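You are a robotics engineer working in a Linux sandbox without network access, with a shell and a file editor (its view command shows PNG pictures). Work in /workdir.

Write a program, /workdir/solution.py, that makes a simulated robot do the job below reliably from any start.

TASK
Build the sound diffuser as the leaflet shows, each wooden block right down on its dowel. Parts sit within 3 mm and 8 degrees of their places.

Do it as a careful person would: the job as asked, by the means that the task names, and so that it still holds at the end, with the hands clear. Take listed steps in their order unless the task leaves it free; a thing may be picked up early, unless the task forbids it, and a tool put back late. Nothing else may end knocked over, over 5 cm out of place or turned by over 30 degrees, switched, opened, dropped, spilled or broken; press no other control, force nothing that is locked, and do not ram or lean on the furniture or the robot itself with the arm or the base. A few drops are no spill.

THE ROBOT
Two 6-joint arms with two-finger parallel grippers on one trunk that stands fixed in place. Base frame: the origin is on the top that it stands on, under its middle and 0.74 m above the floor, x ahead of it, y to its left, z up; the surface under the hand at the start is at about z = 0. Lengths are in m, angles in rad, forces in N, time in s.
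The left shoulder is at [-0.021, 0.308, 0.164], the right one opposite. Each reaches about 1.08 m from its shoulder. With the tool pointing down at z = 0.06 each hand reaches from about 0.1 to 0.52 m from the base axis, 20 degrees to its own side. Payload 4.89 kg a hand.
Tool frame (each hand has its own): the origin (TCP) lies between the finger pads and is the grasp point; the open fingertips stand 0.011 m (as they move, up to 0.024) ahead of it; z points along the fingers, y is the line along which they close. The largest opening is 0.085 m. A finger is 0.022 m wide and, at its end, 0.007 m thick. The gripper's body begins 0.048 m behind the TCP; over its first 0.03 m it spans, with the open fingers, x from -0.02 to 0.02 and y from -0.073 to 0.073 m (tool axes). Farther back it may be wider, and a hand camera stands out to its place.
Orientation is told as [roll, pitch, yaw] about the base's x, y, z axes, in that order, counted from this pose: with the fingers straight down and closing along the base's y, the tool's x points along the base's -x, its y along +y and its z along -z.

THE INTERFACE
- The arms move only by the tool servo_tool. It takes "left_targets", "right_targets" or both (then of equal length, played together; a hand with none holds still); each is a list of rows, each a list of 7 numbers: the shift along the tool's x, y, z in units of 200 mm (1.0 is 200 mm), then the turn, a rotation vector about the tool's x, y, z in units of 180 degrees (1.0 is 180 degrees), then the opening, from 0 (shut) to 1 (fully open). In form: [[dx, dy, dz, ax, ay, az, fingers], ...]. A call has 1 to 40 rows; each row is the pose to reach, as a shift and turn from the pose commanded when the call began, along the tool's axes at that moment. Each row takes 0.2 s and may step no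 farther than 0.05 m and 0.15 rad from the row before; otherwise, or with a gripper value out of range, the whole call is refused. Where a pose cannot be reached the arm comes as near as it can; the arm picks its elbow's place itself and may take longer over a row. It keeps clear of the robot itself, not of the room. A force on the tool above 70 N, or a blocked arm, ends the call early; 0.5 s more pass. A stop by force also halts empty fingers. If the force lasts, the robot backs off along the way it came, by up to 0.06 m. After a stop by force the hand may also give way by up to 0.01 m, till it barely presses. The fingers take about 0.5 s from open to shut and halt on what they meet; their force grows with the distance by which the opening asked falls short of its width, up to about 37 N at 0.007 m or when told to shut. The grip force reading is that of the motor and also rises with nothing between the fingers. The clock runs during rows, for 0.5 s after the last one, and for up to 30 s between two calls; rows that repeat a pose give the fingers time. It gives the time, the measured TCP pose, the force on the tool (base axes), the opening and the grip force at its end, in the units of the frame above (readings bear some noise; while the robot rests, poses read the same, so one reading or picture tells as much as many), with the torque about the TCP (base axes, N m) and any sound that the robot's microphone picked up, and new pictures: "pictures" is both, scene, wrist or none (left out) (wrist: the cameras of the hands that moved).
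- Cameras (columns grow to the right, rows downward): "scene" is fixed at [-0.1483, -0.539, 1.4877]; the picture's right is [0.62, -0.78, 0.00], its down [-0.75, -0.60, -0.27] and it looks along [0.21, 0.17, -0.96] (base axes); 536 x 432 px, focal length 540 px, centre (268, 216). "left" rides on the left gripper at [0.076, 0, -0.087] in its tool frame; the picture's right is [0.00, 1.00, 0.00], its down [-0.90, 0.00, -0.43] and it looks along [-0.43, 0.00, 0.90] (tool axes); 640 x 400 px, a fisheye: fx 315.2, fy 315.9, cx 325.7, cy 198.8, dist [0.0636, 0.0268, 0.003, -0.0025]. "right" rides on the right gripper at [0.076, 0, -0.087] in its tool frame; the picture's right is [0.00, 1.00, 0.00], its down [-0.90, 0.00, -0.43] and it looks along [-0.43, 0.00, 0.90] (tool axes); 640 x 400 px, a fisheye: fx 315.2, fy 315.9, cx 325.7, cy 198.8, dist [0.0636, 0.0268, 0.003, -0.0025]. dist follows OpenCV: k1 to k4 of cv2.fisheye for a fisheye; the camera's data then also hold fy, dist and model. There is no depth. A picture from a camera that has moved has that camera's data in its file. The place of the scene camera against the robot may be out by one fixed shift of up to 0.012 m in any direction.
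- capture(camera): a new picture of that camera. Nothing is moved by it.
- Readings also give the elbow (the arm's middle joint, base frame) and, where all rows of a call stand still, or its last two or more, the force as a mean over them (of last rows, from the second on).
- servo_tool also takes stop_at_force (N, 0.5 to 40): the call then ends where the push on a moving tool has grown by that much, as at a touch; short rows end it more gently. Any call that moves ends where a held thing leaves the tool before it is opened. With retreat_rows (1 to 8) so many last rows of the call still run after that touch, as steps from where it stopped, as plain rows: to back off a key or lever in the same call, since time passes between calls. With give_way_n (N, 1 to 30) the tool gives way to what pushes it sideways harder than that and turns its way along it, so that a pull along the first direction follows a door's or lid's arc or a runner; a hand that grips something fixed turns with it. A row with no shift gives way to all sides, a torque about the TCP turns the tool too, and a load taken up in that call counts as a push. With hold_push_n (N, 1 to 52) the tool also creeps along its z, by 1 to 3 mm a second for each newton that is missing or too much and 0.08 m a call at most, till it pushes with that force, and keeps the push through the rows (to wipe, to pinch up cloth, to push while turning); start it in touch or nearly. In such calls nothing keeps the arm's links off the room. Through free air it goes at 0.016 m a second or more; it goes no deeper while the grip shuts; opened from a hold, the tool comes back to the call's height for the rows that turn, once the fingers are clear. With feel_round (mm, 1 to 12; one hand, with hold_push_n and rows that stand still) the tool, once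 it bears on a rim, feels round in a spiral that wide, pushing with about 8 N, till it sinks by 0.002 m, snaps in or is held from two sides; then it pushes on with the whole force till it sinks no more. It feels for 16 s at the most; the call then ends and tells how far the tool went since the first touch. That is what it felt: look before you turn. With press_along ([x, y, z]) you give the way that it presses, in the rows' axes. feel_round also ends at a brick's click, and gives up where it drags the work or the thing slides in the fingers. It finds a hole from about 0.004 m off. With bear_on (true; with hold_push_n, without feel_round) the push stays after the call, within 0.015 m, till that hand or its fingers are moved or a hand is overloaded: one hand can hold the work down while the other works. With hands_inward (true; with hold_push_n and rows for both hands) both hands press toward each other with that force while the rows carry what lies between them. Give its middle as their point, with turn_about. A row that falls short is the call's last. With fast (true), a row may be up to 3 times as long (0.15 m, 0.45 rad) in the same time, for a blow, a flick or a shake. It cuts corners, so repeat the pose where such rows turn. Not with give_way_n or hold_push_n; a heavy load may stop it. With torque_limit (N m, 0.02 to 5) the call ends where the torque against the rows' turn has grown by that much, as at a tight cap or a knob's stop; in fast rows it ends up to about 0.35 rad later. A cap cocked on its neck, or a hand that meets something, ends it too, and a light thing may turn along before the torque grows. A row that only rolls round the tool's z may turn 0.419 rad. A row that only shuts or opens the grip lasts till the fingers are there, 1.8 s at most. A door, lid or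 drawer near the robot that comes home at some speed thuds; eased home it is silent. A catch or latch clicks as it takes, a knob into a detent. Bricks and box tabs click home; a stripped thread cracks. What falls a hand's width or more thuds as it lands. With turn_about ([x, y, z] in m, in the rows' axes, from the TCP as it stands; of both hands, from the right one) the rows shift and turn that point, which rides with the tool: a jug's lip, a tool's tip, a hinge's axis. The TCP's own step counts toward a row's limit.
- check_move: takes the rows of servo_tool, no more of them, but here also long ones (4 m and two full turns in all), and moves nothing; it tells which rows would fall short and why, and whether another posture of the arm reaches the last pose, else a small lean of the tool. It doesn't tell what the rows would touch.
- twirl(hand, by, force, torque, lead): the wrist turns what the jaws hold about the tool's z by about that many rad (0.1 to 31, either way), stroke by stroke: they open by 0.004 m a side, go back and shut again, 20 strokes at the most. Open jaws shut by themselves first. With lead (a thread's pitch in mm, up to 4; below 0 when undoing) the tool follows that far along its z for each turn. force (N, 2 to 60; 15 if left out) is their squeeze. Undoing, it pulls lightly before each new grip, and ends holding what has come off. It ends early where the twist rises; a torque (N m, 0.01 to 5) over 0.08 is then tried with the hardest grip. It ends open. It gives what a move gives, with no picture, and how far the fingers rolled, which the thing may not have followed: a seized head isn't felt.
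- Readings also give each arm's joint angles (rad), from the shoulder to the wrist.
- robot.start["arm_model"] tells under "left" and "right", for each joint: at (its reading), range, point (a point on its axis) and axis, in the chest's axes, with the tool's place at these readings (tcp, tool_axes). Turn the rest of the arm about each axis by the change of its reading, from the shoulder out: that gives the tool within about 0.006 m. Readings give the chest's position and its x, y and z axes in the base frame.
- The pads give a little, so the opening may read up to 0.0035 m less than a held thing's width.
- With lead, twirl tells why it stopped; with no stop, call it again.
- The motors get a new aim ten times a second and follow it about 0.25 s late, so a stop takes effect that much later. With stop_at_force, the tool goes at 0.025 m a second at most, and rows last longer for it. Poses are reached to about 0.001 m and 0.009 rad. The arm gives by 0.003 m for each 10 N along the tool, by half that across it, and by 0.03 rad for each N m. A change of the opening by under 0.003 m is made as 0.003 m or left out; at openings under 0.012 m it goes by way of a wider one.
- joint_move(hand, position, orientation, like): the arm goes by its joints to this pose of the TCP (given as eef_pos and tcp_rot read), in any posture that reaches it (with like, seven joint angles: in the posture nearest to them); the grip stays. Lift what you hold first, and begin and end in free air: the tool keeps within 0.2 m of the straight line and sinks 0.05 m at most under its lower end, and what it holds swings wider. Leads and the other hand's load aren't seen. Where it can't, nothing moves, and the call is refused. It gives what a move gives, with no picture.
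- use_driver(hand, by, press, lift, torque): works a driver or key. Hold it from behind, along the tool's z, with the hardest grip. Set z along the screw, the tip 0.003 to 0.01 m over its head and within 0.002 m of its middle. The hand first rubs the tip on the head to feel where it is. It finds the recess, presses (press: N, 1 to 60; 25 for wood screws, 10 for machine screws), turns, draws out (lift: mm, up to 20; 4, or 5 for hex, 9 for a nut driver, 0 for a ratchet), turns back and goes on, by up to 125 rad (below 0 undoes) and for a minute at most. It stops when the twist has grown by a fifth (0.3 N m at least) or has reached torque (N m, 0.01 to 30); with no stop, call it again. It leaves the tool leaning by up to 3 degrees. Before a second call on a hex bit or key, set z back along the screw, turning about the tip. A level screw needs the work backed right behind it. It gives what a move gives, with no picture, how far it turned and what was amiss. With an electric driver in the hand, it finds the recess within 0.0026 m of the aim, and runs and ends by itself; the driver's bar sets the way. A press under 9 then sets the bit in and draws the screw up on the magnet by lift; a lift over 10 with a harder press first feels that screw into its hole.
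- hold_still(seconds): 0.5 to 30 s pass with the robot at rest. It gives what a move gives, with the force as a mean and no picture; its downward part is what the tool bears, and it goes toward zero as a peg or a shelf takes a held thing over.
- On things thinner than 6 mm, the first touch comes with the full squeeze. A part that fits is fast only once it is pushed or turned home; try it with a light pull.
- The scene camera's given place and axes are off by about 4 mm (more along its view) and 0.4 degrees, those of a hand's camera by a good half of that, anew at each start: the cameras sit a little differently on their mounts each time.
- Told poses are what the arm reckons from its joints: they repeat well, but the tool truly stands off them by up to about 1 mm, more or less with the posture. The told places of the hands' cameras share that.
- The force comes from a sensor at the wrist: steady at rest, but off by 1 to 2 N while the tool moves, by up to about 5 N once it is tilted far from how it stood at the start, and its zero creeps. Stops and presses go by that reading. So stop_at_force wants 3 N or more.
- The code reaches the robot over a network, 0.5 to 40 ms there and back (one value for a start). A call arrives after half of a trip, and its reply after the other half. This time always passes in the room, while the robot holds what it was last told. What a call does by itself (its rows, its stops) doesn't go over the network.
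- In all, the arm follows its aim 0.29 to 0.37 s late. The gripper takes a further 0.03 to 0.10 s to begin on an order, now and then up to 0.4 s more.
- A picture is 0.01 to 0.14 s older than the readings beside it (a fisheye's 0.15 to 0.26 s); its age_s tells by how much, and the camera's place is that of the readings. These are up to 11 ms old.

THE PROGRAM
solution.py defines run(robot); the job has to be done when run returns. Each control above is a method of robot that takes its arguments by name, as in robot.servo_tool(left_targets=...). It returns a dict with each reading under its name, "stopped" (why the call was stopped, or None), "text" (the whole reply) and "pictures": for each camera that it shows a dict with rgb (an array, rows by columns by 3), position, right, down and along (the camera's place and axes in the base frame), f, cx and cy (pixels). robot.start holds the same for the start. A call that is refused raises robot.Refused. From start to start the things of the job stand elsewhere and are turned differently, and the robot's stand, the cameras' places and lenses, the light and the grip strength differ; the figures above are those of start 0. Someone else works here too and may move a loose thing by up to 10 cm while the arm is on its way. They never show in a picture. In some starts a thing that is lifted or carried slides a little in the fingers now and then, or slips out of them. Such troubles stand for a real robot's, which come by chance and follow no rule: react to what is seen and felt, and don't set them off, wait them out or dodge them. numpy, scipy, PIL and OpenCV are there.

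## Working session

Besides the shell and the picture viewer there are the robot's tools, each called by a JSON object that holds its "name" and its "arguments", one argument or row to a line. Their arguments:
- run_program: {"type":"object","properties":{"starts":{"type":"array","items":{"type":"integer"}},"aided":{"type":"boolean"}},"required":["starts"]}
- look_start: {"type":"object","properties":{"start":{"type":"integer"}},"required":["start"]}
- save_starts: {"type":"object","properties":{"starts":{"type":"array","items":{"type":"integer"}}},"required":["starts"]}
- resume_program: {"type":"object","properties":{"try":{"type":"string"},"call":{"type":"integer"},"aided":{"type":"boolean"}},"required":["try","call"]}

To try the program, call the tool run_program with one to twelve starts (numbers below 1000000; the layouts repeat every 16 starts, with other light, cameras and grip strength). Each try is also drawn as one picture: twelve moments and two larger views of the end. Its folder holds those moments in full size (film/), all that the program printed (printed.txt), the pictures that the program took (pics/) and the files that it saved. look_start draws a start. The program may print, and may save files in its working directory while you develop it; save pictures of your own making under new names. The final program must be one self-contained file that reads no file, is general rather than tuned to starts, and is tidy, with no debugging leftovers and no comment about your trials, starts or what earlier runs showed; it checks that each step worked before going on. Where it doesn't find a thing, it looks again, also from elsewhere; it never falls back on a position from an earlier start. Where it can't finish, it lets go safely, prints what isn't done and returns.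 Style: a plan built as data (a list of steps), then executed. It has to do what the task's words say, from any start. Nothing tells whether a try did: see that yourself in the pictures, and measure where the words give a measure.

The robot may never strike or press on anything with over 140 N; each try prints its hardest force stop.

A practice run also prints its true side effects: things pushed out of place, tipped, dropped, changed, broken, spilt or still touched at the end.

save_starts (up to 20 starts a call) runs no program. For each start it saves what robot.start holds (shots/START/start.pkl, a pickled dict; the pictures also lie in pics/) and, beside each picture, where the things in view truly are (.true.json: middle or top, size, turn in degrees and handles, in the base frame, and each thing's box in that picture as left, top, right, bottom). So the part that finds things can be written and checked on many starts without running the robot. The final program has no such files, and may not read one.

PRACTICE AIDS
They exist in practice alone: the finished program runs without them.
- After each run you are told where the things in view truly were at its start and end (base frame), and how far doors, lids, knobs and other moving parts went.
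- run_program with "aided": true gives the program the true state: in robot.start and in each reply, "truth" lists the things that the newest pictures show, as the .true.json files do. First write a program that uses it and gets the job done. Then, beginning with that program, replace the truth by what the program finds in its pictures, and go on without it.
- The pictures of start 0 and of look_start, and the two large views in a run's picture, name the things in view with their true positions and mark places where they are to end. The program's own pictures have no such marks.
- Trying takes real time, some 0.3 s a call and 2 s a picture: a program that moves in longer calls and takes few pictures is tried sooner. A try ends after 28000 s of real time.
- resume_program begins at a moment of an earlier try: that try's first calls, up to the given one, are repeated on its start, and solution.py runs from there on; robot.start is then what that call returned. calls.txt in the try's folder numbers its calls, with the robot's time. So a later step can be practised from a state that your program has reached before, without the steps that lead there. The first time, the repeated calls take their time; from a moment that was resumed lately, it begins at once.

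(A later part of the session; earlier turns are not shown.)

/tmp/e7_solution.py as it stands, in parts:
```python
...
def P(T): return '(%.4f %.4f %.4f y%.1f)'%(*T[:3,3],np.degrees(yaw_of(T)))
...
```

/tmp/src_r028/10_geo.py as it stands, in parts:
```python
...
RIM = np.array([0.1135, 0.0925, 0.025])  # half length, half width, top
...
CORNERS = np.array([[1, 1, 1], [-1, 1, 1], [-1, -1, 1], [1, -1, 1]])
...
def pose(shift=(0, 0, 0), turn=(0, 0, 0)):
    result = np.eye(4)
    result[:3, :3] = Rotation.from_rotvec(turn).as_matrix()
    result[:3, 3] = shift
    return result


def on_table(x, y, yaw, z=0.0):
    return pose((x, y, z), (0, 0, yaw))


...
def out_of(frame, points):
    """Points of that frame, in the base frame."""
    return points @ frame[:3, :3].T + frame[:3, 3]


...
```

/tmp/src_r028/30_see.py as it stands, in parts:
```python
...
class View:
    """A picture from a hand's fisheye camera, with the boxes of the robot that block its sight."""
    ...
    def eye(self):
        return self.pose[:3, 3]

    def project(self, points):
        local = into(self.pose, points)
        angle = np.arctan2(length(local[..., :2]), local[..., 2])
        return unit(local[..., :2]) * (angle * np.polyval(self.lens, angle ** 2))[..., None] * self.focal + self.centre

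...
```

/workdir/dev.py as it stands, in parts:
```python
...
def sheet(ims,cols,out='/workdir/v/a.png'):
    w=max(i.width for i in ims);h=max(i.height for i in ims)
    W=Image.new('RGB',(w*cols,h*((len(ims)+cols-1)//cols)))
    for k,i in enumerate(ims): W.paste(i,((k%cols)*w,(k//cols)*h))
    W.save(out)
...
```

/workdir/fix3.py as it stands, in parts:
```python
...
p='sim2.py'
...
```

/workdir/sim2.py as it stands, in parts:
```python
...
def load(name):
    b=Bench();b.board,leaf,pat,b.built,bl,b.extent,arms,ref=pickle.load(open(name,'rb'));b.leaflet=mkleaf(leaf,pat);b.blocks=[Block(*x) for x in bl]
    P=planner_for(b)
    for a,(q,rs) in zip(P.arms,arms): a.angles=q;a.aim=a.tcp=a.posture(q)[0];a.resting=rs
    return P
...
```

{"name": "run_program", "arguments": {
  "starts": [128,129,130,131,132,133,138,140,144,145,146,147]
}}

```text
start 128: the program ran to its end; ended at 1301 s after 480 calls; force stops 0; side effects: none; picture: runs/029_start128/film.png
truly, at the start (base frame, m): dowel board middle [0.297, -0.32, 0.016], turned -90.0 degrees; padauk block middle [0.365, -0.75, 0.04], turned -115.0 degrees; maple block middle [0.275, -0.697, 0.015], turned 2.0 degrees; walnut block middle [0.419, -0.678, 0.053], turned -107.0 degrees; cherry block middle [0.188, -0.74, 0.028], turned 96.0 degrees; padauk block middle [0.299, -0.585, 0.04], turned -106.0 degrees; cherry block middle [0.189, -0.579, 0.028], turned -79.0 degrees; walnut block middle [0.397, -0.595, 0.053], turned -77.0 degrees; cherry block middle [0.308, 0.133, 0.028], turned 60.0 degrees; padauk block middle [0.331, -0.498, 0.04], turned -69.0 degrees; maple block middle [0.219, -0.489, 0.015], turned 132.0 degrees; walnut block middle [0.407, -0.525, 0.053],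 turned -95.0 degrees; maple block middle [0.103, 0.045, 0.015], turned 19.0 degrees; padauk block middle [0.303, 0.04, 0.04], turned 31.0 degrees; maple block middle [0.225, 0.006, 0.015], turned -66.0 degrees; walnut block middle [0.421, -0.064, 0.053], turned -95.0 degrees
truly, at the end (base frame, m): dowel board middle [0.3, -0.319, 0.016], turned -91.0 degrees; padauk block middle [0.373, -0.236, 0.058], turned 179.0 degrees; maple block middle [0.372, -0.278, 0.033], turned -90.0 degrees; walnut block middle [0.371, -0.32, 0.071], turned 89.0 degrees; cherry block middle [0.331, -0.235, 0.046], turned -2.0 degrees; padauk block middle [0.37, -0.404, 0.058], turned 89.0 degrees; cherry block middle [0.245, -0.318, 0.046], turned 89.0 degrees; walnut block middle [0.33, -0.278, 0.071], turned 89.0 degrees; cherry block middle [0.371, -0.362, 0.046], turned -1.0 degrees; padauk block middle [0.329, -0.362, 0.058], turned 179.0 degrees; maple block middle [0.287, -0.361, 0.033], turned -91.0 degrees; walnut block middle [0.289, -0.235, 0.071], turned 179.0 degrees; maple block middle [0.288, -0.277, 0.033], turned 89.0 degrees; padauk block middle [0.287, -0.319, 0.058], turned -1.0 degrees; maple block middle [0.247, -0.234, 0.033], turned 179.0 degrees; walnut block middle [0.286, -0.402, 0.071], turned 89.0 degrees
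the maple block cannot be taken as planned; trying anew
the maple block cannot be taken as planned; trying anew
the cherry block cannot be taken as planned; trying anew
The diffuser is built.

start 129: the program ran to its end; ended at 1566 s after 560 calls; force stops 0; side effects: none; picture: runs/029_start129/film.png
truly, at the start (base frame, m): dowel board middle [0.265, -0.077, 0.016], turned -88.0 degrees; padauk block middle [0.375, -0.496, 0.04], turned -52.0 degrees; maple block middle [0.164, -0.319, 0.015], turned 117.0 degrees; walnut block middle [0.448, -0.381, 0.053], turned -97.0 degrees; cherry block middle [0.26, -0.586, 0.028], turned 76.0 degrees; padauk block middle [0.26, -0.307, 0.04], turned -92.0 degrees; cherry block middle [0.053, -0.301, 0.028], turned -107.0 degrees; walnut block middle [0.334, -0.341, 0.053], turned -91.0 degrees; cherry block middle [0.383, 0.324, 0.028], turned -123.0 degrees; padauk block middle [0.279, -0.232, 0.04], turned -84.0 degrees; maple block middle [0.111, -0.245, 0.015], turned -112.0 degrees; walnut block middle [0.376, -0.273, 0.053], turned -74.0 degrees; maple block middle [0.277, 0.343, 0.015], turned -65.0 degrees; padauk block middle [0.254, 0.257, 0.04], turned -83.0 degrees; maple block middle [0.047, 0.196, 0.015], turned -112.0 degrees; walnut block middle [0.354, 0.193, 0.053], turned -58.0 degrees
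truly, at the end (base frame, m): dowel board middle [0.265, -0.076, 0.016], turned -89.0 degrees; padauk block middle [0.208, -0.035, 0.058], turned -178.0 degrees; maple block middle [0.295, -0.16, 0.033], turned -179.0 degrees; walnut block middle [0.249, 0.008, 0.071], turned -89.0 degrees; cherry block middle [0.292, 0.009, 0.046], turned -88.0 degrees; padauk block middle [0.337, -0.158, 0.058], turned -178.0 degrees; cherry block middle [0.336, -0.117, 0.046], turned 1.0 degrees; walnut block middle [0.335, -0.074, 0.071], turned -89.0 degrees; cherry block middle [0.21, -0.077, 0.046], turned 92.0 degrees; padauk block middle [0.252, -0.077, 0.058], turned -179.0 degrees; maple block middle [0.251, -0.035, 0.033], turned -89.0 degrees; walnut block middle [0.21, -0.12, 0.071], turned 1.0 degrees; maple block middle [0.253, -0.119, 0.033], turned -179.0 degrees; padauk block middle [0.334, 0.01, 0.058], turned -89.0 degrees; maple block middle [0.334, -0.033, 0.033], turned 92.0 degrees; walnut block middle [0.292, -0.033, 0.071], turned -89.0 degrees
a pose is out of the right arm's reach; trying anew
a pose is out of the right arm's reach; trying anew
the maple block slipped from the fingers; trying anew
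the cherry block slipped from the fingers; trying anew
the cherry block cannot be taken as planned; trying anew
the cherry block slipped from the fingers; trying anew
The diffuser is built.

start 130: the program ran to its end; ended at 1273 s after 485 calls; force stops 0; side effects: none; picture: runs/029_start130/film.png
truly, at the start (base frame, m): dowel board middle [0.256, -0.305, 0.016], turned -93.0 degrees; padauk block middle [0.36, -0.74, 0.04], turned -179.0 degrees; maple block middle [0.192, -0.664, 0.015], turned -156.0 degrees; walnut block middle [0.482, -0.666, 0.053], turned -101.0 degrees; cherry block middle [0.151, -0.764, 0.028], turned 9.0 degrees; padauk block middle [0.283, -0.582, 0.04], turned -101.0 degrees; cherry block middle [0.118, -0.54, 0.028], turned -65.0 degrees; walnut block middle [0.416, -0.595, 0.053], turned -108.0 degrees; cherry block middle [0.291, 0.099, 0.028], turned 37.0 degrees; padauk block middle [0.28, -0.471, 0.04], turned 177.0 degrees; maple block middle [0.206, -0.509, 0.015], turned -100.0 degrees; walnut block middle [0.416, -0.46, 0.053], turned -121.0 degrees; maple block middle [0.201, 0.107, 0.015], turned -80.0 degrees; padauk block middle [0.394, 0.014, 0.04], turned -76.0 degrees; maple block middle [0.318, 0.025, 0.015], turned -89.0 degrees; walnut block middle [0.372, -0.057, 0.053], turned -56.0 degrees
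truly, at the end (base frame, m): dowel board middle [0.286, -0.305, 0.016], turned -93.0 degrees; padauk block middle [0.352, -0.393, 0.058], turned 87.0 degrees; maple block middle [0.359, -0.268, 0.033], turned 86.0 degrees; walnut block middle [0.356, -0.31, 0.071], turned -94.0 degrees; cherry block middle [0.32, -0.223, 0.046], turned -94.0 degrees; padauk block middle [0.312, -0.349, 0.058], turned 86.0 degrees; cherry block middle [0.354, -0.352, 0.046], turned 86.0 degrees; walnut block middle [0.318, -0.265, 0.071], turned 86.0 degrees; cherry block middle [0.315, -0.307, 0.046], turned -94.0 degrees; padauk block middle [0.362, -0.226, 0.058], turned 176.0 degrees; maple block middle [0.275, -0.263, 0.033], turned -94.0 degrees; walnut block middle [0.278, -0.22, 0.071], turned 176.0 degrees; maple block middle [0.31, -0.391, 0.033], turned 176.0 degrees; padauk block middle [0.273, -0.305, 0.058], turned 177.0 degrees; maple block middle [0.27, -0.346, 0.033], turned 176.0 degrees; walnut block middle [0.268, -0.388, 0.071], turned 86.0 degrees
The diffuser is built.

start 131: the program ran to its end; ended at 1253 s after 490 calls; force stops 0; side effects: none; picture: runs/029_start131/film.png
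truly, at the start (base frame, m): dowel board middle [0.268, -0.4, 0.016], turned -93.0 degrees; padauk block middle [0.33, -0.878, 0.04], turned -88.0 degrees; maple block middle [0.042, -0.715, 0.015], turned -43.0 degrees; walnut block middle [0.276, -0.781, 0.053], turned -128.0 degrees; cherry block middle [0.092, -0.825, 0.028], turned 179.0 degrees; padauk block middle [0.297, -0.698, 0.04], turned -75.0 degrees; cherry block middle [0.178, -0.663, 0.028], turned -90.0 degrees; walnut block middle [0.372, -0.687, 0.053], turned -87.0 degrees; cherry block middle [0.41, 0.026, 0.028], turned -112.0 degrees; padauk block middle [0.245, -0.604, 0.04], turned -71.0 degrees; maple block middle [0.109, -0.532, 0.015], turned -22.0 degrees; walnut block middle [0.362, -0.577, 0.053], turned -97.0 degrees; maple block middle [0.181, 0.005, 0.015], turned -93.0 degrees; padauk block middle [0.413, -0.07, 0.04], turned 88.0 degrees; maple block middle [0.257, -0.123, 0.015], turned -102.0 degrees; walnut block middle [0.432, -0.168, 0.053], turned -78.0 degrees
truly, at the end (base frame, m): dowel board middle [0.298, -0.399, 0.016], turned -94.0 degrees; padauk block middle [0.374, -0.32, 0.058], turned -94.0 degrees; maple block middle [0.372, -0.362, 0.033], turned 176.0 degrees; walnut block middle [0.329, -0.359, 0.071], turned 176.0 degrees; cherry block middle [0.366, -0.446, 0.046], turned 176.0 degrees; padauk block middle [0.363, -0.487, 0.058], turned -4.0 degrees; cherry block middle [0.332, -0.317, 0.046], turned 177.0 degrees; walnut block middle [0.28, -0.482, 0.071], turned 86.0 degrees; cherry block middle [0.327, -0.401, 0.046], turned 177.0 degrees; padauk block middle [0.324, -0.442, 0.058], turned 176.0 degrees; maple block middle [0.282, -0.44,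 0.033], turned -3.0 degrees; walnut block middle [0.369, -0.403, 0.071], turned 176.0 degrees; maple block middle [0.249, -0.312, 0.033], turned 86.0 degrees; padauk block middle [0.285, -0.398, 0.058], turned 86.0 degrees; maple block middle [0.322, -0.485, 0.033], turned 86.0 degrees; walnut block middle [0.29, -0.314, 0.071], turned -94.0 degrees
The diffuser is built.

start 132: the program ran to its end; ended at 1137 s after 412 calls; force stops 0; side effects: none; picture: runs/029_start132/film.png
truly, at the start (base frame, m): dowel board middle [0.32, -0.325, 0.016], turned -82.0 degrees; padauk block middle [0.335, -0.792, 0.04], turned 118.0 degrees; maple block middle [0.053, -0.677, 0.015], turned 130.0 degrees; walnut block middle [0.408, -0.665, 0.053], turned -149.0 degrees; cherry block middle [0.226, -0.762, 0.028], turned 81.0 degrees; padauk block middle [0.341, -0.596, 0.04], turned -86.0 degrees; cherry block middle [0.152, -0.592, 0.028], turned -116.0 degrees; walnut block middle [0.487, -0.572, 0.053], turned -78.0 degrees; cherry block middle [0.344, 0.12, 0.028], turned -97.0 degrees; padauk block middle [0.252, -0.493, 0.04], turned -81.0 degrees; maple block middle [0.249, -0.561, 0.015], turned -108.0 degrees; walnut block middle [0.418, -0.497, 0.053], turned -107.0 degrees; maple block middle [0.199, 0.104, 0.015], turned -28.0 degrees; padauk block middle [0.329, 0.036, 0.04], turned -93.0 degrees; maple block middle [0.191, -0.018, 0.015], turned -118.0 degrees; walnut block middle [0.39, -0.028, 0.053], turned -63.0 degrees
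truly, at the end (base frame, m): dowel board middle [0.322, -0.322, 0.016], turned -83.0 degrees; padauk block middle [0.382, -0.229, 0.058], turned 7.0 degrees; maple block middle [0.387, -0.272, 0.033], turned 96.0 degrees; walnut block middle [0.393, -0.313, 0.071], turned 98.0 degrees; cherry block middle [0.398, -0.355, 0.046], turned 97.0 degrees; padauk block middle [0.403, -0.396, 0.058], turned -173.0 degrees; cherry block middle [0.34, -0.235, 0.046], turned 8.0 degrees; walnut block middle [0.346, -0.277, 0.071], turned -173.0 degrees; cherry block middle [0.351, -0.319, 0.046], turned -173.0 degrees; padauk block middle [0.356, -0.36, 0.058], turned 98.0 degrees; maple block middle [0.362, -0.402, 0.033], turned 98.0 degrees; walnut block middle [0.299, -0.24, 0.071], turned -173.0 degrees; maple block middle [0.304, -0.282, 0.033], turned -172.0 degrees; padauk block middle [0.309, -0.324, 0.058], turned -83.0 degrees; maple block middle [0.315, -0.366, 0.033], turned 97.0 degrees; walnut block middle [0.32, -0.407, 0.071], turned -82.0 degrees
The diffuser is built.

start 133: the program ran to its end; ended at 1811 s after 676 calls; force stops 0; side effects: none; picture: runs/029_start133/film.png
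truly, at the start (base frame, m): dowel board middle [0.305, -0.428, 0.016], turned 101.0 degrees; padauk block middle [0.289, -0.837, 0.04], turned -122.0 degrees; maple block middle [0.193, -0.713, 0.015], turned -123.0 degrees; walnut block middle [0.482, -0.658, 0.053], turned -116.0 degrees; cherry block middle [0.09, -0.737, 0.028], turned 87.0 degrees; padauk block middle [0.286, -0.674, 0.04], turned -92.0 degrees; cherry block middle [0.123, -0.583, 0.028], turned -99.0 degrees; walnut block middle [0.361, -0.68, 0.053], turned -76.0 degrees; cherry block middle [0.325, 0.031, 0.028], turned -161.0 degrees; padauk block middle [0.296, -0.618, 0.04], turned -91.0 degrees; maple block middle [0.214, -0.604, 0.015], turned -82.0 degrees; walnut block middle [0.371, -0.601, 0.053], turned -61.0 degrees; maple block middle [0.087, -0.092, 0.015], turned 19.0 degrees; padauk block middle [0.336, -0.08, 0.04], turned -105.0 degrees; maple block middle [0.182, -0.082, 0.015], turned -124.0 degrees; walnut block middle [0.383, -0.164, 0.053], turned -110.0 degrees
truly, at the end (base frame, m): dowel board middle [0.304, -0.428, 0.016], turned 101.0 degrees; padauk block middle [0.366, -0.459, 0.058], turned -169.0 degrees; maple block middle [0.374, -0.5, 0.033], turned 101.0 degrees; walnut block middle [0.234, -0.441, 0.071], turned 11.0 degrees; cherry block middle [0.292, -0.516, 0.046], turned 101.0 degrees; padauk block middle [0.268, -0.392, 0.058], turned 11.0 degrees; cherry block middle [0.358, -0.417, 0.046], turned -79.0 degrees; walnut block middle [0.333, -0.508, 0.071], turned -169.0 degrees; cherry block middle [0.342, -0.335, 0.046], turned -79.0 degrees; padauk block middle [0.251, -0.524, 0.058], turned 11.0 degrees; maple block middle [0.308,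 -0.384, 0.033], turned -168.0 degrees; walnut block middle [0.284, -0.474, 0.071], turned -169.0 degrees; maple block middle [0.325, -0.466, 0.033], turned 11.0 degrees; padauk block middle [0.317, -0.425, 0.058], turned 11.0 degrees; maple block middle [0.242, -0.483, 0.033], turned 11.0 degrees; walnut block middle [0.35, -0.376, 0.071], turned -79.0 degrees
the cherry block slipped from the fingers; trying anew
the cherry block slipped from the fingers; trying anew
the cherry block cannot be taken as planned; trying anew
the padauk block slipped from the fingers; trying anew
the walnut block slipped from the fingers; trying anew
the walnut block slipped from the fingers; trying anew
a pose is out of the right arm's reach; trying anew
the walnut block slipped from the fingers; trying anew
The diffuser is built.

start 138: the program ran to its end; ended at 1354 s after 512 calls; force stops 0; side effects: none; picture: runs/029_start138/film.png
truly, at the start (base frame, m): dowel board middle [0.286, -0.512, 0.016], turned -7.0 degrees; padauk block middle [0.293, -0.958, 0.04], turned 124.0 degrees; maple block middle [0.284, -0.878, 0.015], turned -63.0 degrees; walnut block middle [0.42, -0.854, 0.053], turned -70.0 degrees; cherry block middle [0.056, -0.931, 0.028], turned -55.0 degrees; padauk block middle [0.298, -0.785, 0.04], turned -67.0 degrees; cherry block middle [0.101, -0.767, 0.028], turned -125.0 degrees; walnut block middle [0.377, -0.772, 0.053], turned -89.0 degrees; cherry block middle [0.338, -0.172, 0.028], turned 134.0 degrees; padauk block middle [0.278, -0.709, 0.04], turned -118.0 degrees; maple block middle [0.149, -0.683, 0.015], turned 107.0 degrees; walnut block middle [0.387, -0.687, 0.053], turned -94.0 degrees; maple block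 middle [0.157, -0.161, 0.015], turned -116.0 degrees; padauk block middle [0.461, -0.174, 0.04], turned -51.0 degrees; maple block middle [0.127, -0.26, 0.015], turned -85.0 degrees; walnut block middle [0.376, -0.249, 0.053], turned -105.0 degrees
truly, at the end (base frame, m): dowel board middle [0.31, -0.513, 0.016], turned -7.0 degrees; padauk block middle [0.402, -0.454, 0.058], turned 82.0 degrees; maple block middle [0.35, -0.531, 0.033], turned 173.0 degrees; walnut block middle [0.345, -0.573, 0.071], turned -97.0 degrees; cherry block middle [0.386, -0.579, 0.046], turned -98.0 degrees; padauk block middle [0.355, -0.49, 0.058], turned -98.0 degrees; cherry block middle [0.304, -0.568, 0.046], turned -98.0 degrees; walnut block middle [0.225, -0.515, 0.071], turned -8.0 degrees; cherry block middle [0.314, -0.484, 0.046], turned 83.0 degrees; padauk block middle [0.309, -0.526, 0.058], turned -97.0 degrees; maple block middle [0.397, -0.495, 0.033], turned 83.0 degrees; walnut block middle [0.319, -0.442, 0.071], turned 172.0 degrees; maple block middle [0.267, -0.521, 0.033], turned 173.0 degrees; padauk block middle [0.262, -0.562, 0.058], turned -97.0 degrees; maple block middle [0.278, -0.437, 0.033], turned 172.0 degrees; walnut block middle [0.392, -0.537, 0.071], turned -98.0 degrees
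The diffuser is built.

start 140: the program ran to its end; ended at 1418 s after 528 calls; force stops 0; side effects: none; picture: runs/029_start140/film.png
truly, at the start (base frame, m): dowel board middle [0.195, -0.218, 0.016], turned 105.0 degrees; padauk block middle [0.336, -0.679, 0.04], turned 30.0 degrees; maple block middle [0.216, -0.572, 0.015], turned -59.0 degrees; walnut block middle [0.434, -0.541, 0.053], turned -101.0 degrees; cherry block middle [0.114, -0.699, 0.028], turned 175.0 degrees; padauk block middle [0.3, -0.518, 0.04], turned -58.0 degrees; cherry block middle [0.218, -0.484, 0.028], turned 56.0 degrees; walnut block middle [0.444, -0.481, 0.053], turned -89.0 degrees; cherry block middle [0.394, 0.1, 0.028], turned -70.0 degrees; padauk block middle [0.371, -0.33, 0.04], turned -102.0 degrees; maple block middle [0.297, -0.447, 0.015], turned -91.0 degrees; walnut block middle [0.386, -0.409, 0.053], turned 2.0 degrees; maple block middle [0.142, 0.172, 0.015], turned -79.0 degrees; padauk block middle [0.309, 0.104, 0.04], turned 71.0 degrees; maple block middle [0.153, -0.011, 0.015], turned -104.0 degrees; walnut block middle [0.394, 0.01, 0.053], turned -106.0 degrees
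truly, at the end (base frame, m): dowel board middle [0.231, -0.213, 0.016], turned 104.0 degrees; padauk block middle [0.141, -0.149, 0.058], turned -76.0 degrees; maple block middle [0.182, -0.139, 0.033], turned 14.0 degrees; walnut block middle [0.265, -0.291, 0.071], turned 105.0 degrees; cherry block middle [0.264, -0.118, 0.046], turned -166.0 degrees; padauk block middle [0.193, -0.18, 0.058], turned 15.0 degrees; cherry block middle [0.285, -0.199, 0.046], turned -166.0 degrees; walnut block middle [0.274, -0.159, 0.071], turned 104.0 degrees; cherry block middle [0.224, -0.302, 0.046], turned -76.0 degrees; padauk block middle [0.183, -0.312, 0.058], turned 104.0 degrees; maple block middle [0.173, -0.272, 0.033], turned -75.0 degrees; walnut block middle [0.163, -0.231, 0.071], turned 104.0 degrees; maple block middle [0.233, -0.169, 0.033], turned -76.0 degrees; padauk block middle [0.295, -0.24, 0.058], turned -76.0 degrees; maple block middle [0.254, -0.25, 0.033], turned -166.0 degrees; walnut block middle [0.223, -0.129, 0.071], turned -75.0 degrees
the board cannot be taken as planned; trying anew
The diffuser is built.

start 144: the program ran to its end; ended at 1372 s after 521 calls; force stops 0; side effects: none; picture: runs/029_start144/film.png
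truly, at the start (base frame, m): dowel board middle [0.297, -0.32, 0.016], turned -90.0 degrees; padauk block middle [0.365, -0.75, 0.04], turned -115.0 degrees; maple block middle [0.275, -0.697, 0.015], turned 2.0 degrees; walnut block middle [0.419, -0.678, 0.053], turned -107.0 degrees; cherry block middle [0.188, -0.74, 0.028], turned 96.0 degrees; padauk block middle [0.299, -0.585, 0.04], turned -106.0 degrees; cherry block middle [0.189, -0.58, 0.028], turned -79.0 degrees; walnut block middle [0.397, -0.595, 0.053], turned -77.0 degrees; cherry block middle [0.308, 0.133, 0.028], turned 60.0 degrees; padauk block middle [0.331, -0.498, 0.04], turned -69.0 degrees; maple block middle [0.219, -0.489, 0.015], turned 132.0 degrees; walnut block middle [0.407, -0.525, 0.053], turned -95.0 degrees; maple block middle [0.103, 0.045, 0.015], turned 19.0 degrees; padauk block middle [0.303, 0.04, 0.04], turned 31.0 degrees; maple block middle [0.225, 0.006, 0.015], turned -66.0 degrees; walnut block middle [0.421, -0.065, 0.053], turned -95.0 degrees
truly, at the end (base frame, m): dowel board middle [0.298, -0.321, 0.016], turned -90.0 degrees; padauk block middle [0.368, -0.237, 0.058], turned -180.0 degrees; maple block middle [0.369, -0.279, 0.033], turned -90.0 degrees; walnut block middle [0.369, -0.321, 0.071], turned 90.0 degrees; cherry block middle [0.327, -0.237, 0.046], turned 0.0 degrees; padauk block middle [0.369, -0.405, 0.058], turned 90.0 degrees; cherry block middle [0.369, -0.362, 0.046], turned 91.0 degrees; walnut block middle [0.327, -0.279, 0.071], turned 90.0 degrees; cherry block middle [0.327, -0.321, 0.046], turned 0.0 degrees; padauk block middle [0.327, -0.363, 0.058], turned -180.0 degrees; maple block middle [0.285, -0.363, 0.033],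 turned -90.0 degrees; walnut block middle [0.284, -0.237, 0.071], turned -180.0 degrees; maple block middle [0.327, -0.405, 0.033], turned 90.0 degrees; padauk block middle [0.285, -0.321, 0.058], turned 0.0 degrees; maple block middle [0.243, -0.237, 0.033], turned 180.0 degrees; walnut block middle [0.285, -0.405, 0.071], turned 90.0 degrees
the cherry block slipped from the fingers; trying anew
the cherry block cannot be taken as planned; trying anew
The diffuser is built.

start 145: the program ran to its end; ended at 1331 s after 493 calls; force stops 0; side effects: none; picture: runs/029_start145/film.png
truly, at the start (base frame, m): dowel board middle [0.265, -0.077, 0.016], turned -88.0 degrees; padauk block middle [0.375, -0.496, 0.04], turned -52.0 degrees; maple block middle [0.164, -0.319, 0.015], turned 117.0 degrees; walnut block middle [0.448, -0.381, 0.053], turned -97.0 degrees; cherry block middle [0.26, -0.586, 0.028], turned 76.0 degrees; padauk block middle [0.26, -0.307, 0.04], turned -92.0 degrees; cherry block middle [0.053, -0.301, 0.028], turned -107.0 degrees; walnut block middle [0.334, -0.341, 0.053], turned -91.0 degrees; cherry block middle [0.383, 0.324, 0.028], turned -123.0 degrees; padauk block middle [0.279, -0.232, 0.04], turned -84.0 degrees; maple block middle [0.111, -0.245, 0.015], turned -112.0 degrees; walnut block middle [0.376, -0.273, 0.053], turned -74.0 degrees; maple block middle [0.277, 0.343, 0.015], turned -65.0 degrees; padauk block middle [0.254, 0.257, 0.04], turned -83.0 degrees; maple block middle [0.047, 0.196, 0.015], turned -112.0 degrees; walnut block middle [0.354, 0.193, 0.053], turned -58.0 degrees
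truly, at the end (base frame, m): dowel board middle [0.262, -0.078, 0.016], turned -88.0 degrees; padauk block middle [0.33, 0.009, 0.058], turned -88.0 degrees; maple block middle [0.294, -0.161, 0.033], turned -178.0 degrees; walnut block middle [0.246, 0.005, 0.071], turned -88.0 degrees; cherry block middle [0.288, 0.007, 0.046], turned -88.0 degrees; padauk block middle [0.336, -0.159, 0.058], turned -178.0 degrees; cherry block middle [0.207, -0.079, 0.046], turned 2.0 degrees; walnut block middle [0.333, -0.076, 0.071], turned -178.0 degrees; cherry block middle [0.291, -0.077, 0.046], turned 92.0 degrees; padauk block middle [0.249, -0.078, 0.058], turned -178.0 degrees; maple block middle [0.248, -0.036, 0.033], turned 93.0 degrees; walnut block middle [0.209, -0.121, 0.071], turned -178.0 degrees; maple block middle [0.251, -0.12, 0.033], turned 92.0 degrees; padauk block middle [0.206, -0.038, 0.058], turned -179.0 degrees; maple block middle [0.332, -0.033, 0.033], turned 92.0 degrees; walnut block middle [0.29, -0.035, 0.071], turned -178.0 degrees
a pose is out of the right arm's reach; trying anew
a pose is out of the right arm's reach; trying anew
the cherry block cannot be taken as planned; trying anew
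The diffuser is built.

start 146: the program ran to its end; ended at 1441 s after 526 calls; force stops 0; side effects: none; picture: runs/029_start146/film.png
truly, at the start (base frame, m): dowel board middle [0.256, -0.305, 0.016], turned -93.0 degrees; padauk block middle [0.36, -0.74, 0.04], turned -179.0 degrees; maple block middle [0.192, -0.664, 0.015], turned -156.0 degrees; walnut block middle [0.482, -0.666, 0.053], turned -101.0 degrees; cherry block middle [0.151, -0.764, 0.028], turned 9.0 degrees; padauk block middle [0.283, -0.582, 0.04], turned -101.0 degrees; cherry block middle [0.118, -0.54, 0.028], turned -65.0 degrees; walnut block middle [0.416, -0.595, 0.053], turned -108.0 degrees; cherry block middle [0.291, 0.099, 0.028], turned 37.0 degrees; padauk block middle [0.28, -0.471, 0.04], turned 177.0 degrees; maple block middle [0.206, -0.509, 0.015], turned -100.0 degrees; walnut block middle [0.416, -0.46, 0.053], turned -121.0 degrees; maple block middle [0.201, 0.107, 0.015], turned -80.0 degrees; padauk block middle [0.394, 0.014, 0.04], turned -76.0 degrees; maple block middle [0.318, 0.025, 0.015], turned -89.0 degrees; walnut block middle [0.372, -0.057, 0.053], turned -56.0 degrees
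truly, at the end (base frame, m): dowel board middle [0.307, -0.309, 0.016], turned -94.0 degrees; padauk block middle [0.372, -0.397, 0.058], turned 87.0 degrees; maple block middle [0.38, -0.272, 0.033], turned 86.0 degrees; walnut block middle [0.378, -0.313, 0.071], turned -93.0 degrees; cherry block middle [0.341, -0.227, 0.046], turned -3.0 degrees; padauk block middle [0.333, -0.352, 0.058], turned 86.0 degrees; cherry block middle [0.375, -0.355, 0.046], turned 86.0 degrees; walnut block middle [0.338, -0.268, 0.071], turned 86.0 degrees; cherry block middle [0.336, -0.311, 0.046], turned -94.0 degrees; padauk block middle [0.383, -0.229, 0.058], turned 176.0 degrees; maple block middle [0.33, -0.394, 0.033], turned -4.0 degrees; walnut block middle [0.299, -0.224, 0.071], turned 176.0 degrees; maple block middle [0.297, -0.266, 0.033], turned 176.0 degrees; padauk block middle [0.294, -0.308, 0.058], turned 176.0 degrees; maple block middle [0.291, -0.35, 0.033], turned 177.0 degrees; walnut block middle [0.288, -0.392, 0.071], turned -93.0 degrees
the board cannot be taken as planned; trying anew
the maple block cannot be taken as planned; trying anew
the padauk block slipped from the fingers; trying anew
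The diffuser is built.

start 147: the program ran to its end; ended at 1345 s after 507 calls; force stops 0; side effects: none; picture: runs/029_start147/film.png
truly, at the start (base frame, m): dowel board middle [0.268, -0.4, 0.016], turned -93.0 degrees; padauk block middle [0.33, -0.878, 0.04], turned -88.0 degrees; maple block middle [0.042, -0.715, 0.015], turned -43.0 degrees; walnut block middle [0.276, -0.781, 0.053], turned -128.0 degrees; cherry block middle [0.092, -0.825, 0.028], turned 179.0 degrees; padauk block middle [0.297, -0.698, 0.04], turned -75.0 degrees; cherry block middle [0.178, -0.663, 0.028], turned -90.0 degrees; walnut block middle [0.372, -0.687, 0.053], turned -87.0 degrees; cherry block middle [0.41, 0.026, 0.028], turned -112.0 degrees; padauk block middle [0.245, -0.604, 0.04], turned -71.0 degrees; maple block middle [0.109, -0.532, 0.015], turned -22.0 degrees; walnut block middle [0.362, -0.577, 0.053], turned -97.0 degrees; maple block middle [0.181, 0.005, 0.015], turned -93.0 degrees; padauk block middle [0.413, -0.07, 0.04], turned 88.0 degrees; maple block middle [0.257, -0.123, 0.015], turned -102.0 degrees; walnut block middle [0.432, -0.168, 0.053], turned -78.0 degrees
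truly, at the end (base frame, m): dowel board middle [0.295, -0.399, 0.016], turned -96.0 degrees; padauk block middle [0.374, -0.323, 0.058], turned -96.0 degrees; maple block middle [0.37, -0.365, 0.033], turned 174.0 degrees; walnut block middle [0.328, -0.36, 0.071], turned 84.0 degrees; cherry block middle [0.362, -0.448, 0.046], turned 174.0 degrees; padauk block middle [0.357, -0.49, 0.058], turned -7.0 degrees; cherry block middle [0.333, -0.319, 0.046], turned 174.0 degrees; walnut block middle [0.274, -0.481, 0.071], turned 84.0 degrees; cherry block middle [0.324, -0.402, 0.046], turned 86.0 degrees; padauk block middle [0.32, -0.443, 0.058], turned 175.0 degrees; maple block middle [0.278, -0.44, 0.033], turned 84.0 degrees; walnut block middle [0.366, -0.406, 0.071], turned 84.0 degrees; maple block middle [0.316, -0.486, 0.033], turned 84.0 degrees; padauk block middle [0.283, -0.398, 0.058], turned -96.0 degrees; maple block middle [0.249, -0.31, 0.033], turned 84.0 degrees; walnut block middle [0.291, -0.314, 0.071], turned 174.0 degrees
the maple block cannot be taken as planned; trying anew
The diffuser is built.
```

```bash
cd /workdir; sed -n 1,4p runs/029_start146/calls.txt | cut -c1-300; sed -n 30,75p runs/029_start146/calls.txt | cut -c1-170; ls runs/029_start146/pics | grep png | head -40 | tr '\n' ' '; cat dev.py | head -50; cat runs/029_start146/pics/$(ls runs/029_start146/pics | grep json | sed -n 8p)
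```

```text
1 1.3 s servo_tool
2 2.6 s servo_tool
3 6.2 s servo_tool
4 9.7 s servo_tool
30 101.8 s servo_tool
31 102.9 s servo_tool
32 110.3 s servo_tool
33 111.3 s servo_tool
34 121.4 s servo_tool
35 123.6 s servo_tool
36 127.2 s servo_tool
37 128.2 s servo_tool
38 135.5 s servo_tool
39 136.8 s servo_tool
40 137.9 s servo_tool
41 145.2 s servo_tool
42 146.3 s servo_tool
43 154.3 s servo_tool
44 159.0 s servo_tool
45 162.4 s servo_tool
46 163.5 s servo_tool
47 172.8 s servo_tool
48 176.1 s servo_tool
49 177.2 s servo_tool
50 187.9 s servo_tool
51 189.0 s servo_tool
52 190.1 s servo_tool
53 199.5 s servo_tool
54 205.6 s servo_tool
55 206.7 s servo_tool
56 215.5 s servo_tool
57 216.8 s servo_tool
58 217.8 s servo_tool
59 225.3 s servo_tool
60 228.6 s servo_tool
61 229.7 s servo_tool
62 233.9 s servo_tool
63 238.0 s servo_tool
64 239.1 s servo_tool
65 246.4 s servo_tool
66 248.7 s servo_tool
67 249.8 s servo_tool
68 257.0 s servo_tool
69 261.9 s servo_tool
70 265.8 s servo_tool
71 266.9 s servo_tool
72 279.6 s servo_tool
73 280.7 s servo_tool
74 297.1 s servo_tool
75 300.0 s servo_tool
000_left.png 000_right.png 000_scene.png 006_left.png 012_right.png 015_right.png 018_right.png 022_right.png 028_left.png 032_left.png 035_left.png 039_left.png 041_left.png 044_left.png 048_left.png 053_right.png 058_right.png 061_right.png 067_right.png 071_right.png 075_right.png 079_right.png 083_right.png 087_right.png 090_left.png 094_left.png 099_right.png 102_right.png 106_right.png 108_right.png 112_right.png 117_right.png 120_right.png 125_right.png 128_right.png 132_right.png 136_right.png 139_right.png 144_right.png 146_right.png import glob,pickle,sys,time
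for f in sorted(glob.glob('/workdir/src/[0-9]*.py')): exec(compile(open(f).read(),f,'exec'))
from PIL import Image, ImageDraw
np.set_printoptions(precision=4,suppress=True,linewidth=170)
def logs():
    out={}
    for f in sorted(glob.glob('/workdir/runs/007_start*/log.pkl')):
        out[int(f.split('start')[1].split('/')[0])]=pickle.load(open(f,'rb'))
    return dict(sorted(out.items()))
class FakeRobot:
    def __init__(s,n): s.start=pickle.load(open(f'/workdir/shots/{n}/start.pkl','rb'))
ARMS={k:Arm(FakeRobot(0),k) for k in('left','right')}
def mkview(e,mount=np.eye(4),things=[]):
    a=ARMS[e['side']];o=ARMS['left' if e['side']=='right' else 'right']
    rods=a.posture(a.joints_for(e['tcp']))[1][:LINKS]+o.posture(np.array([-2.2,0,1.4,1.4,np.pi/2,-1.0]))[1]+TRUNK
    return View(e['pic'],mount,moved(e['tcp'],hand_boxes(e['width']))+[rod_box(*r) for r in rods],things)
def truth(log):
    T={}
    for e in log:
        for t in e['truth']: T[t['name'],tuple(t['centre'])]=t
    b=[t for t in T.values() if t['name']=='dowel board'][0]
    board=on_table(*b['centre'][:2],np.radians(b['yaw']))@pose((0,0.008,0))
    return board,[(t['name'].split()[0],on_table(*t['centre'][:2],np.radians(t['yaw']),HEIGHT[t['name'].split()[0]]/2)) for t in T.values() if t is not b]
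def draw(view,items,scale=2,crop=None):
    im=Image.fromarray(view.rgb.astype('uint8')).resize((640*scale,400*scale),Image.BICUBIC);d=ImageDraw.Draw(im)
    for pts,col in items:
        uv=pts if pts.shape[-1]==2 else view.project(pts)
        for u,v in ((uv.reshape(-1,2)+0.5)*scale-0.5): d.ellipse((u-0.8,v-0.8,u+0.8,v+0.8),fill=col)
    return im.crop([c*scale for c in crop]) if crop else im
def sheet(ims,cols,out='/workdir/v/a.png'):
    w=max(i.width for i in ims);h=max(i.height for i in ims)
    W=Image.new('RGB',(w*cols,h*((len(ims)+cols-1)//cols)))
    for k,i in enumerate(ims): W.paste(i,((k%cols)*w,(k//cols)*h))
    W.save(out)
def loadv(run,n):
    import glob as G
    e=pickle.load(open(G.glob(f'/workdir/runs/{run}/v%03d.pkl'%n)[0],'rb'));e['pic']['rgb']=cv2.imdecode(e['pic']['rgb'],1)
    b=Bench();b.board=e['board'];b.built=e['built'];b.blocks=[Block(*x.values()) for x in e['blocks']];b.leaflet=e['leaflet'] and mkleaf(e['leaflet'],{})
    v=View(e['pic'],e['mount'],[Box(*x) for x in e['blinds']],b.things());v.tcp=e['tcp'];v.load=e['load'] and Block(*e['load'].values());v.side=e['side'];v.e=e
    return v,b
import re
def cases(run):
    out=[];wood=None
    for l in open(f'runs/{run}/log.txt'):
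        if 'DROPPED' in l: wood=l.split()[2];xy=np.array(re.findall(r'-?\d+\.\d+',l[l.index('('):]),float)[:2]
        if 'VIEWS' in l: out.append((wood,xy,eval(l[l.index('['):])))
    return out
def prep(s,ns):
    vs=[loadv('014_start'+s,n) for n in ns];b=vs[0][1];vs=[v for v,_ in vs]
    for v in vs:
{"position": [0.1598, -0.2476, 0.2736], "right": [0.5001, 0.866, 0.003], "down": [0.7623, -0.4418, 0.473], "along": [0.4109, -0.2343, -0.8811], "f": 315.2, "cx": 325.7, "cy": 198.8, "fy": 315.9, "dist": [0.0636, 0.0268, 0.003, -0.0025], "model": "fisheye", "age_s": 0.178}
```

```bash
cd /workdir; cat > t60.py <<'EOF'
exec(open('dev.py').read())
import json,os
run,x,y,yaw=sys.argv[1],*map(float,sys.argv[2:5]);names=sys.argv[5:]
B=on_table(x,y,np.radians(yaw))@pose((0,.008,0));ims=[];S=900;R=.19
g=(np.arange(int(2*R*S))/S-R);X,Y=np.meshgrid(x-g,y-g,indexing='ij');P=np.stack([X,Y,0*X+.025],-1)
for n in names:
    f=glob.glob(f'runs/{run}/pics/{int(n):03d}_*.png')[0];pic=json.load(open(f[:-3]+'json'));pic['rgb']=np.array(Image.open(f).convert('RGB'))
    v=View(pic,np.eye(4),[],[]);uv=v.project(P.reshape(-1,3)).reshape(*X.shape,2).astype(np.float32)
    im=Image.fromarray(cv2.remap(pic['rgb'],uv[...,0],uv[...,1],cv2.INTER_LINEAR));d=ImageDraw.Draw(im)
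    c=out_of(B,CORNERS*RIM);d.polygon([((y-p[1]+R)*S,(x-p[0]+R)*S) for p in c],outline='lime');d.text((3,3),os.path.basename(f),fill='yellow');ims.append(im)
sheet(ims,5)
EOF
python3 t60.py 029_start146 .256 -.305 -93 22 41 48 53 58 61 67 71 75 79 83 87 90 94 99 102 106 108 112 117
```

```text
(no output)
```

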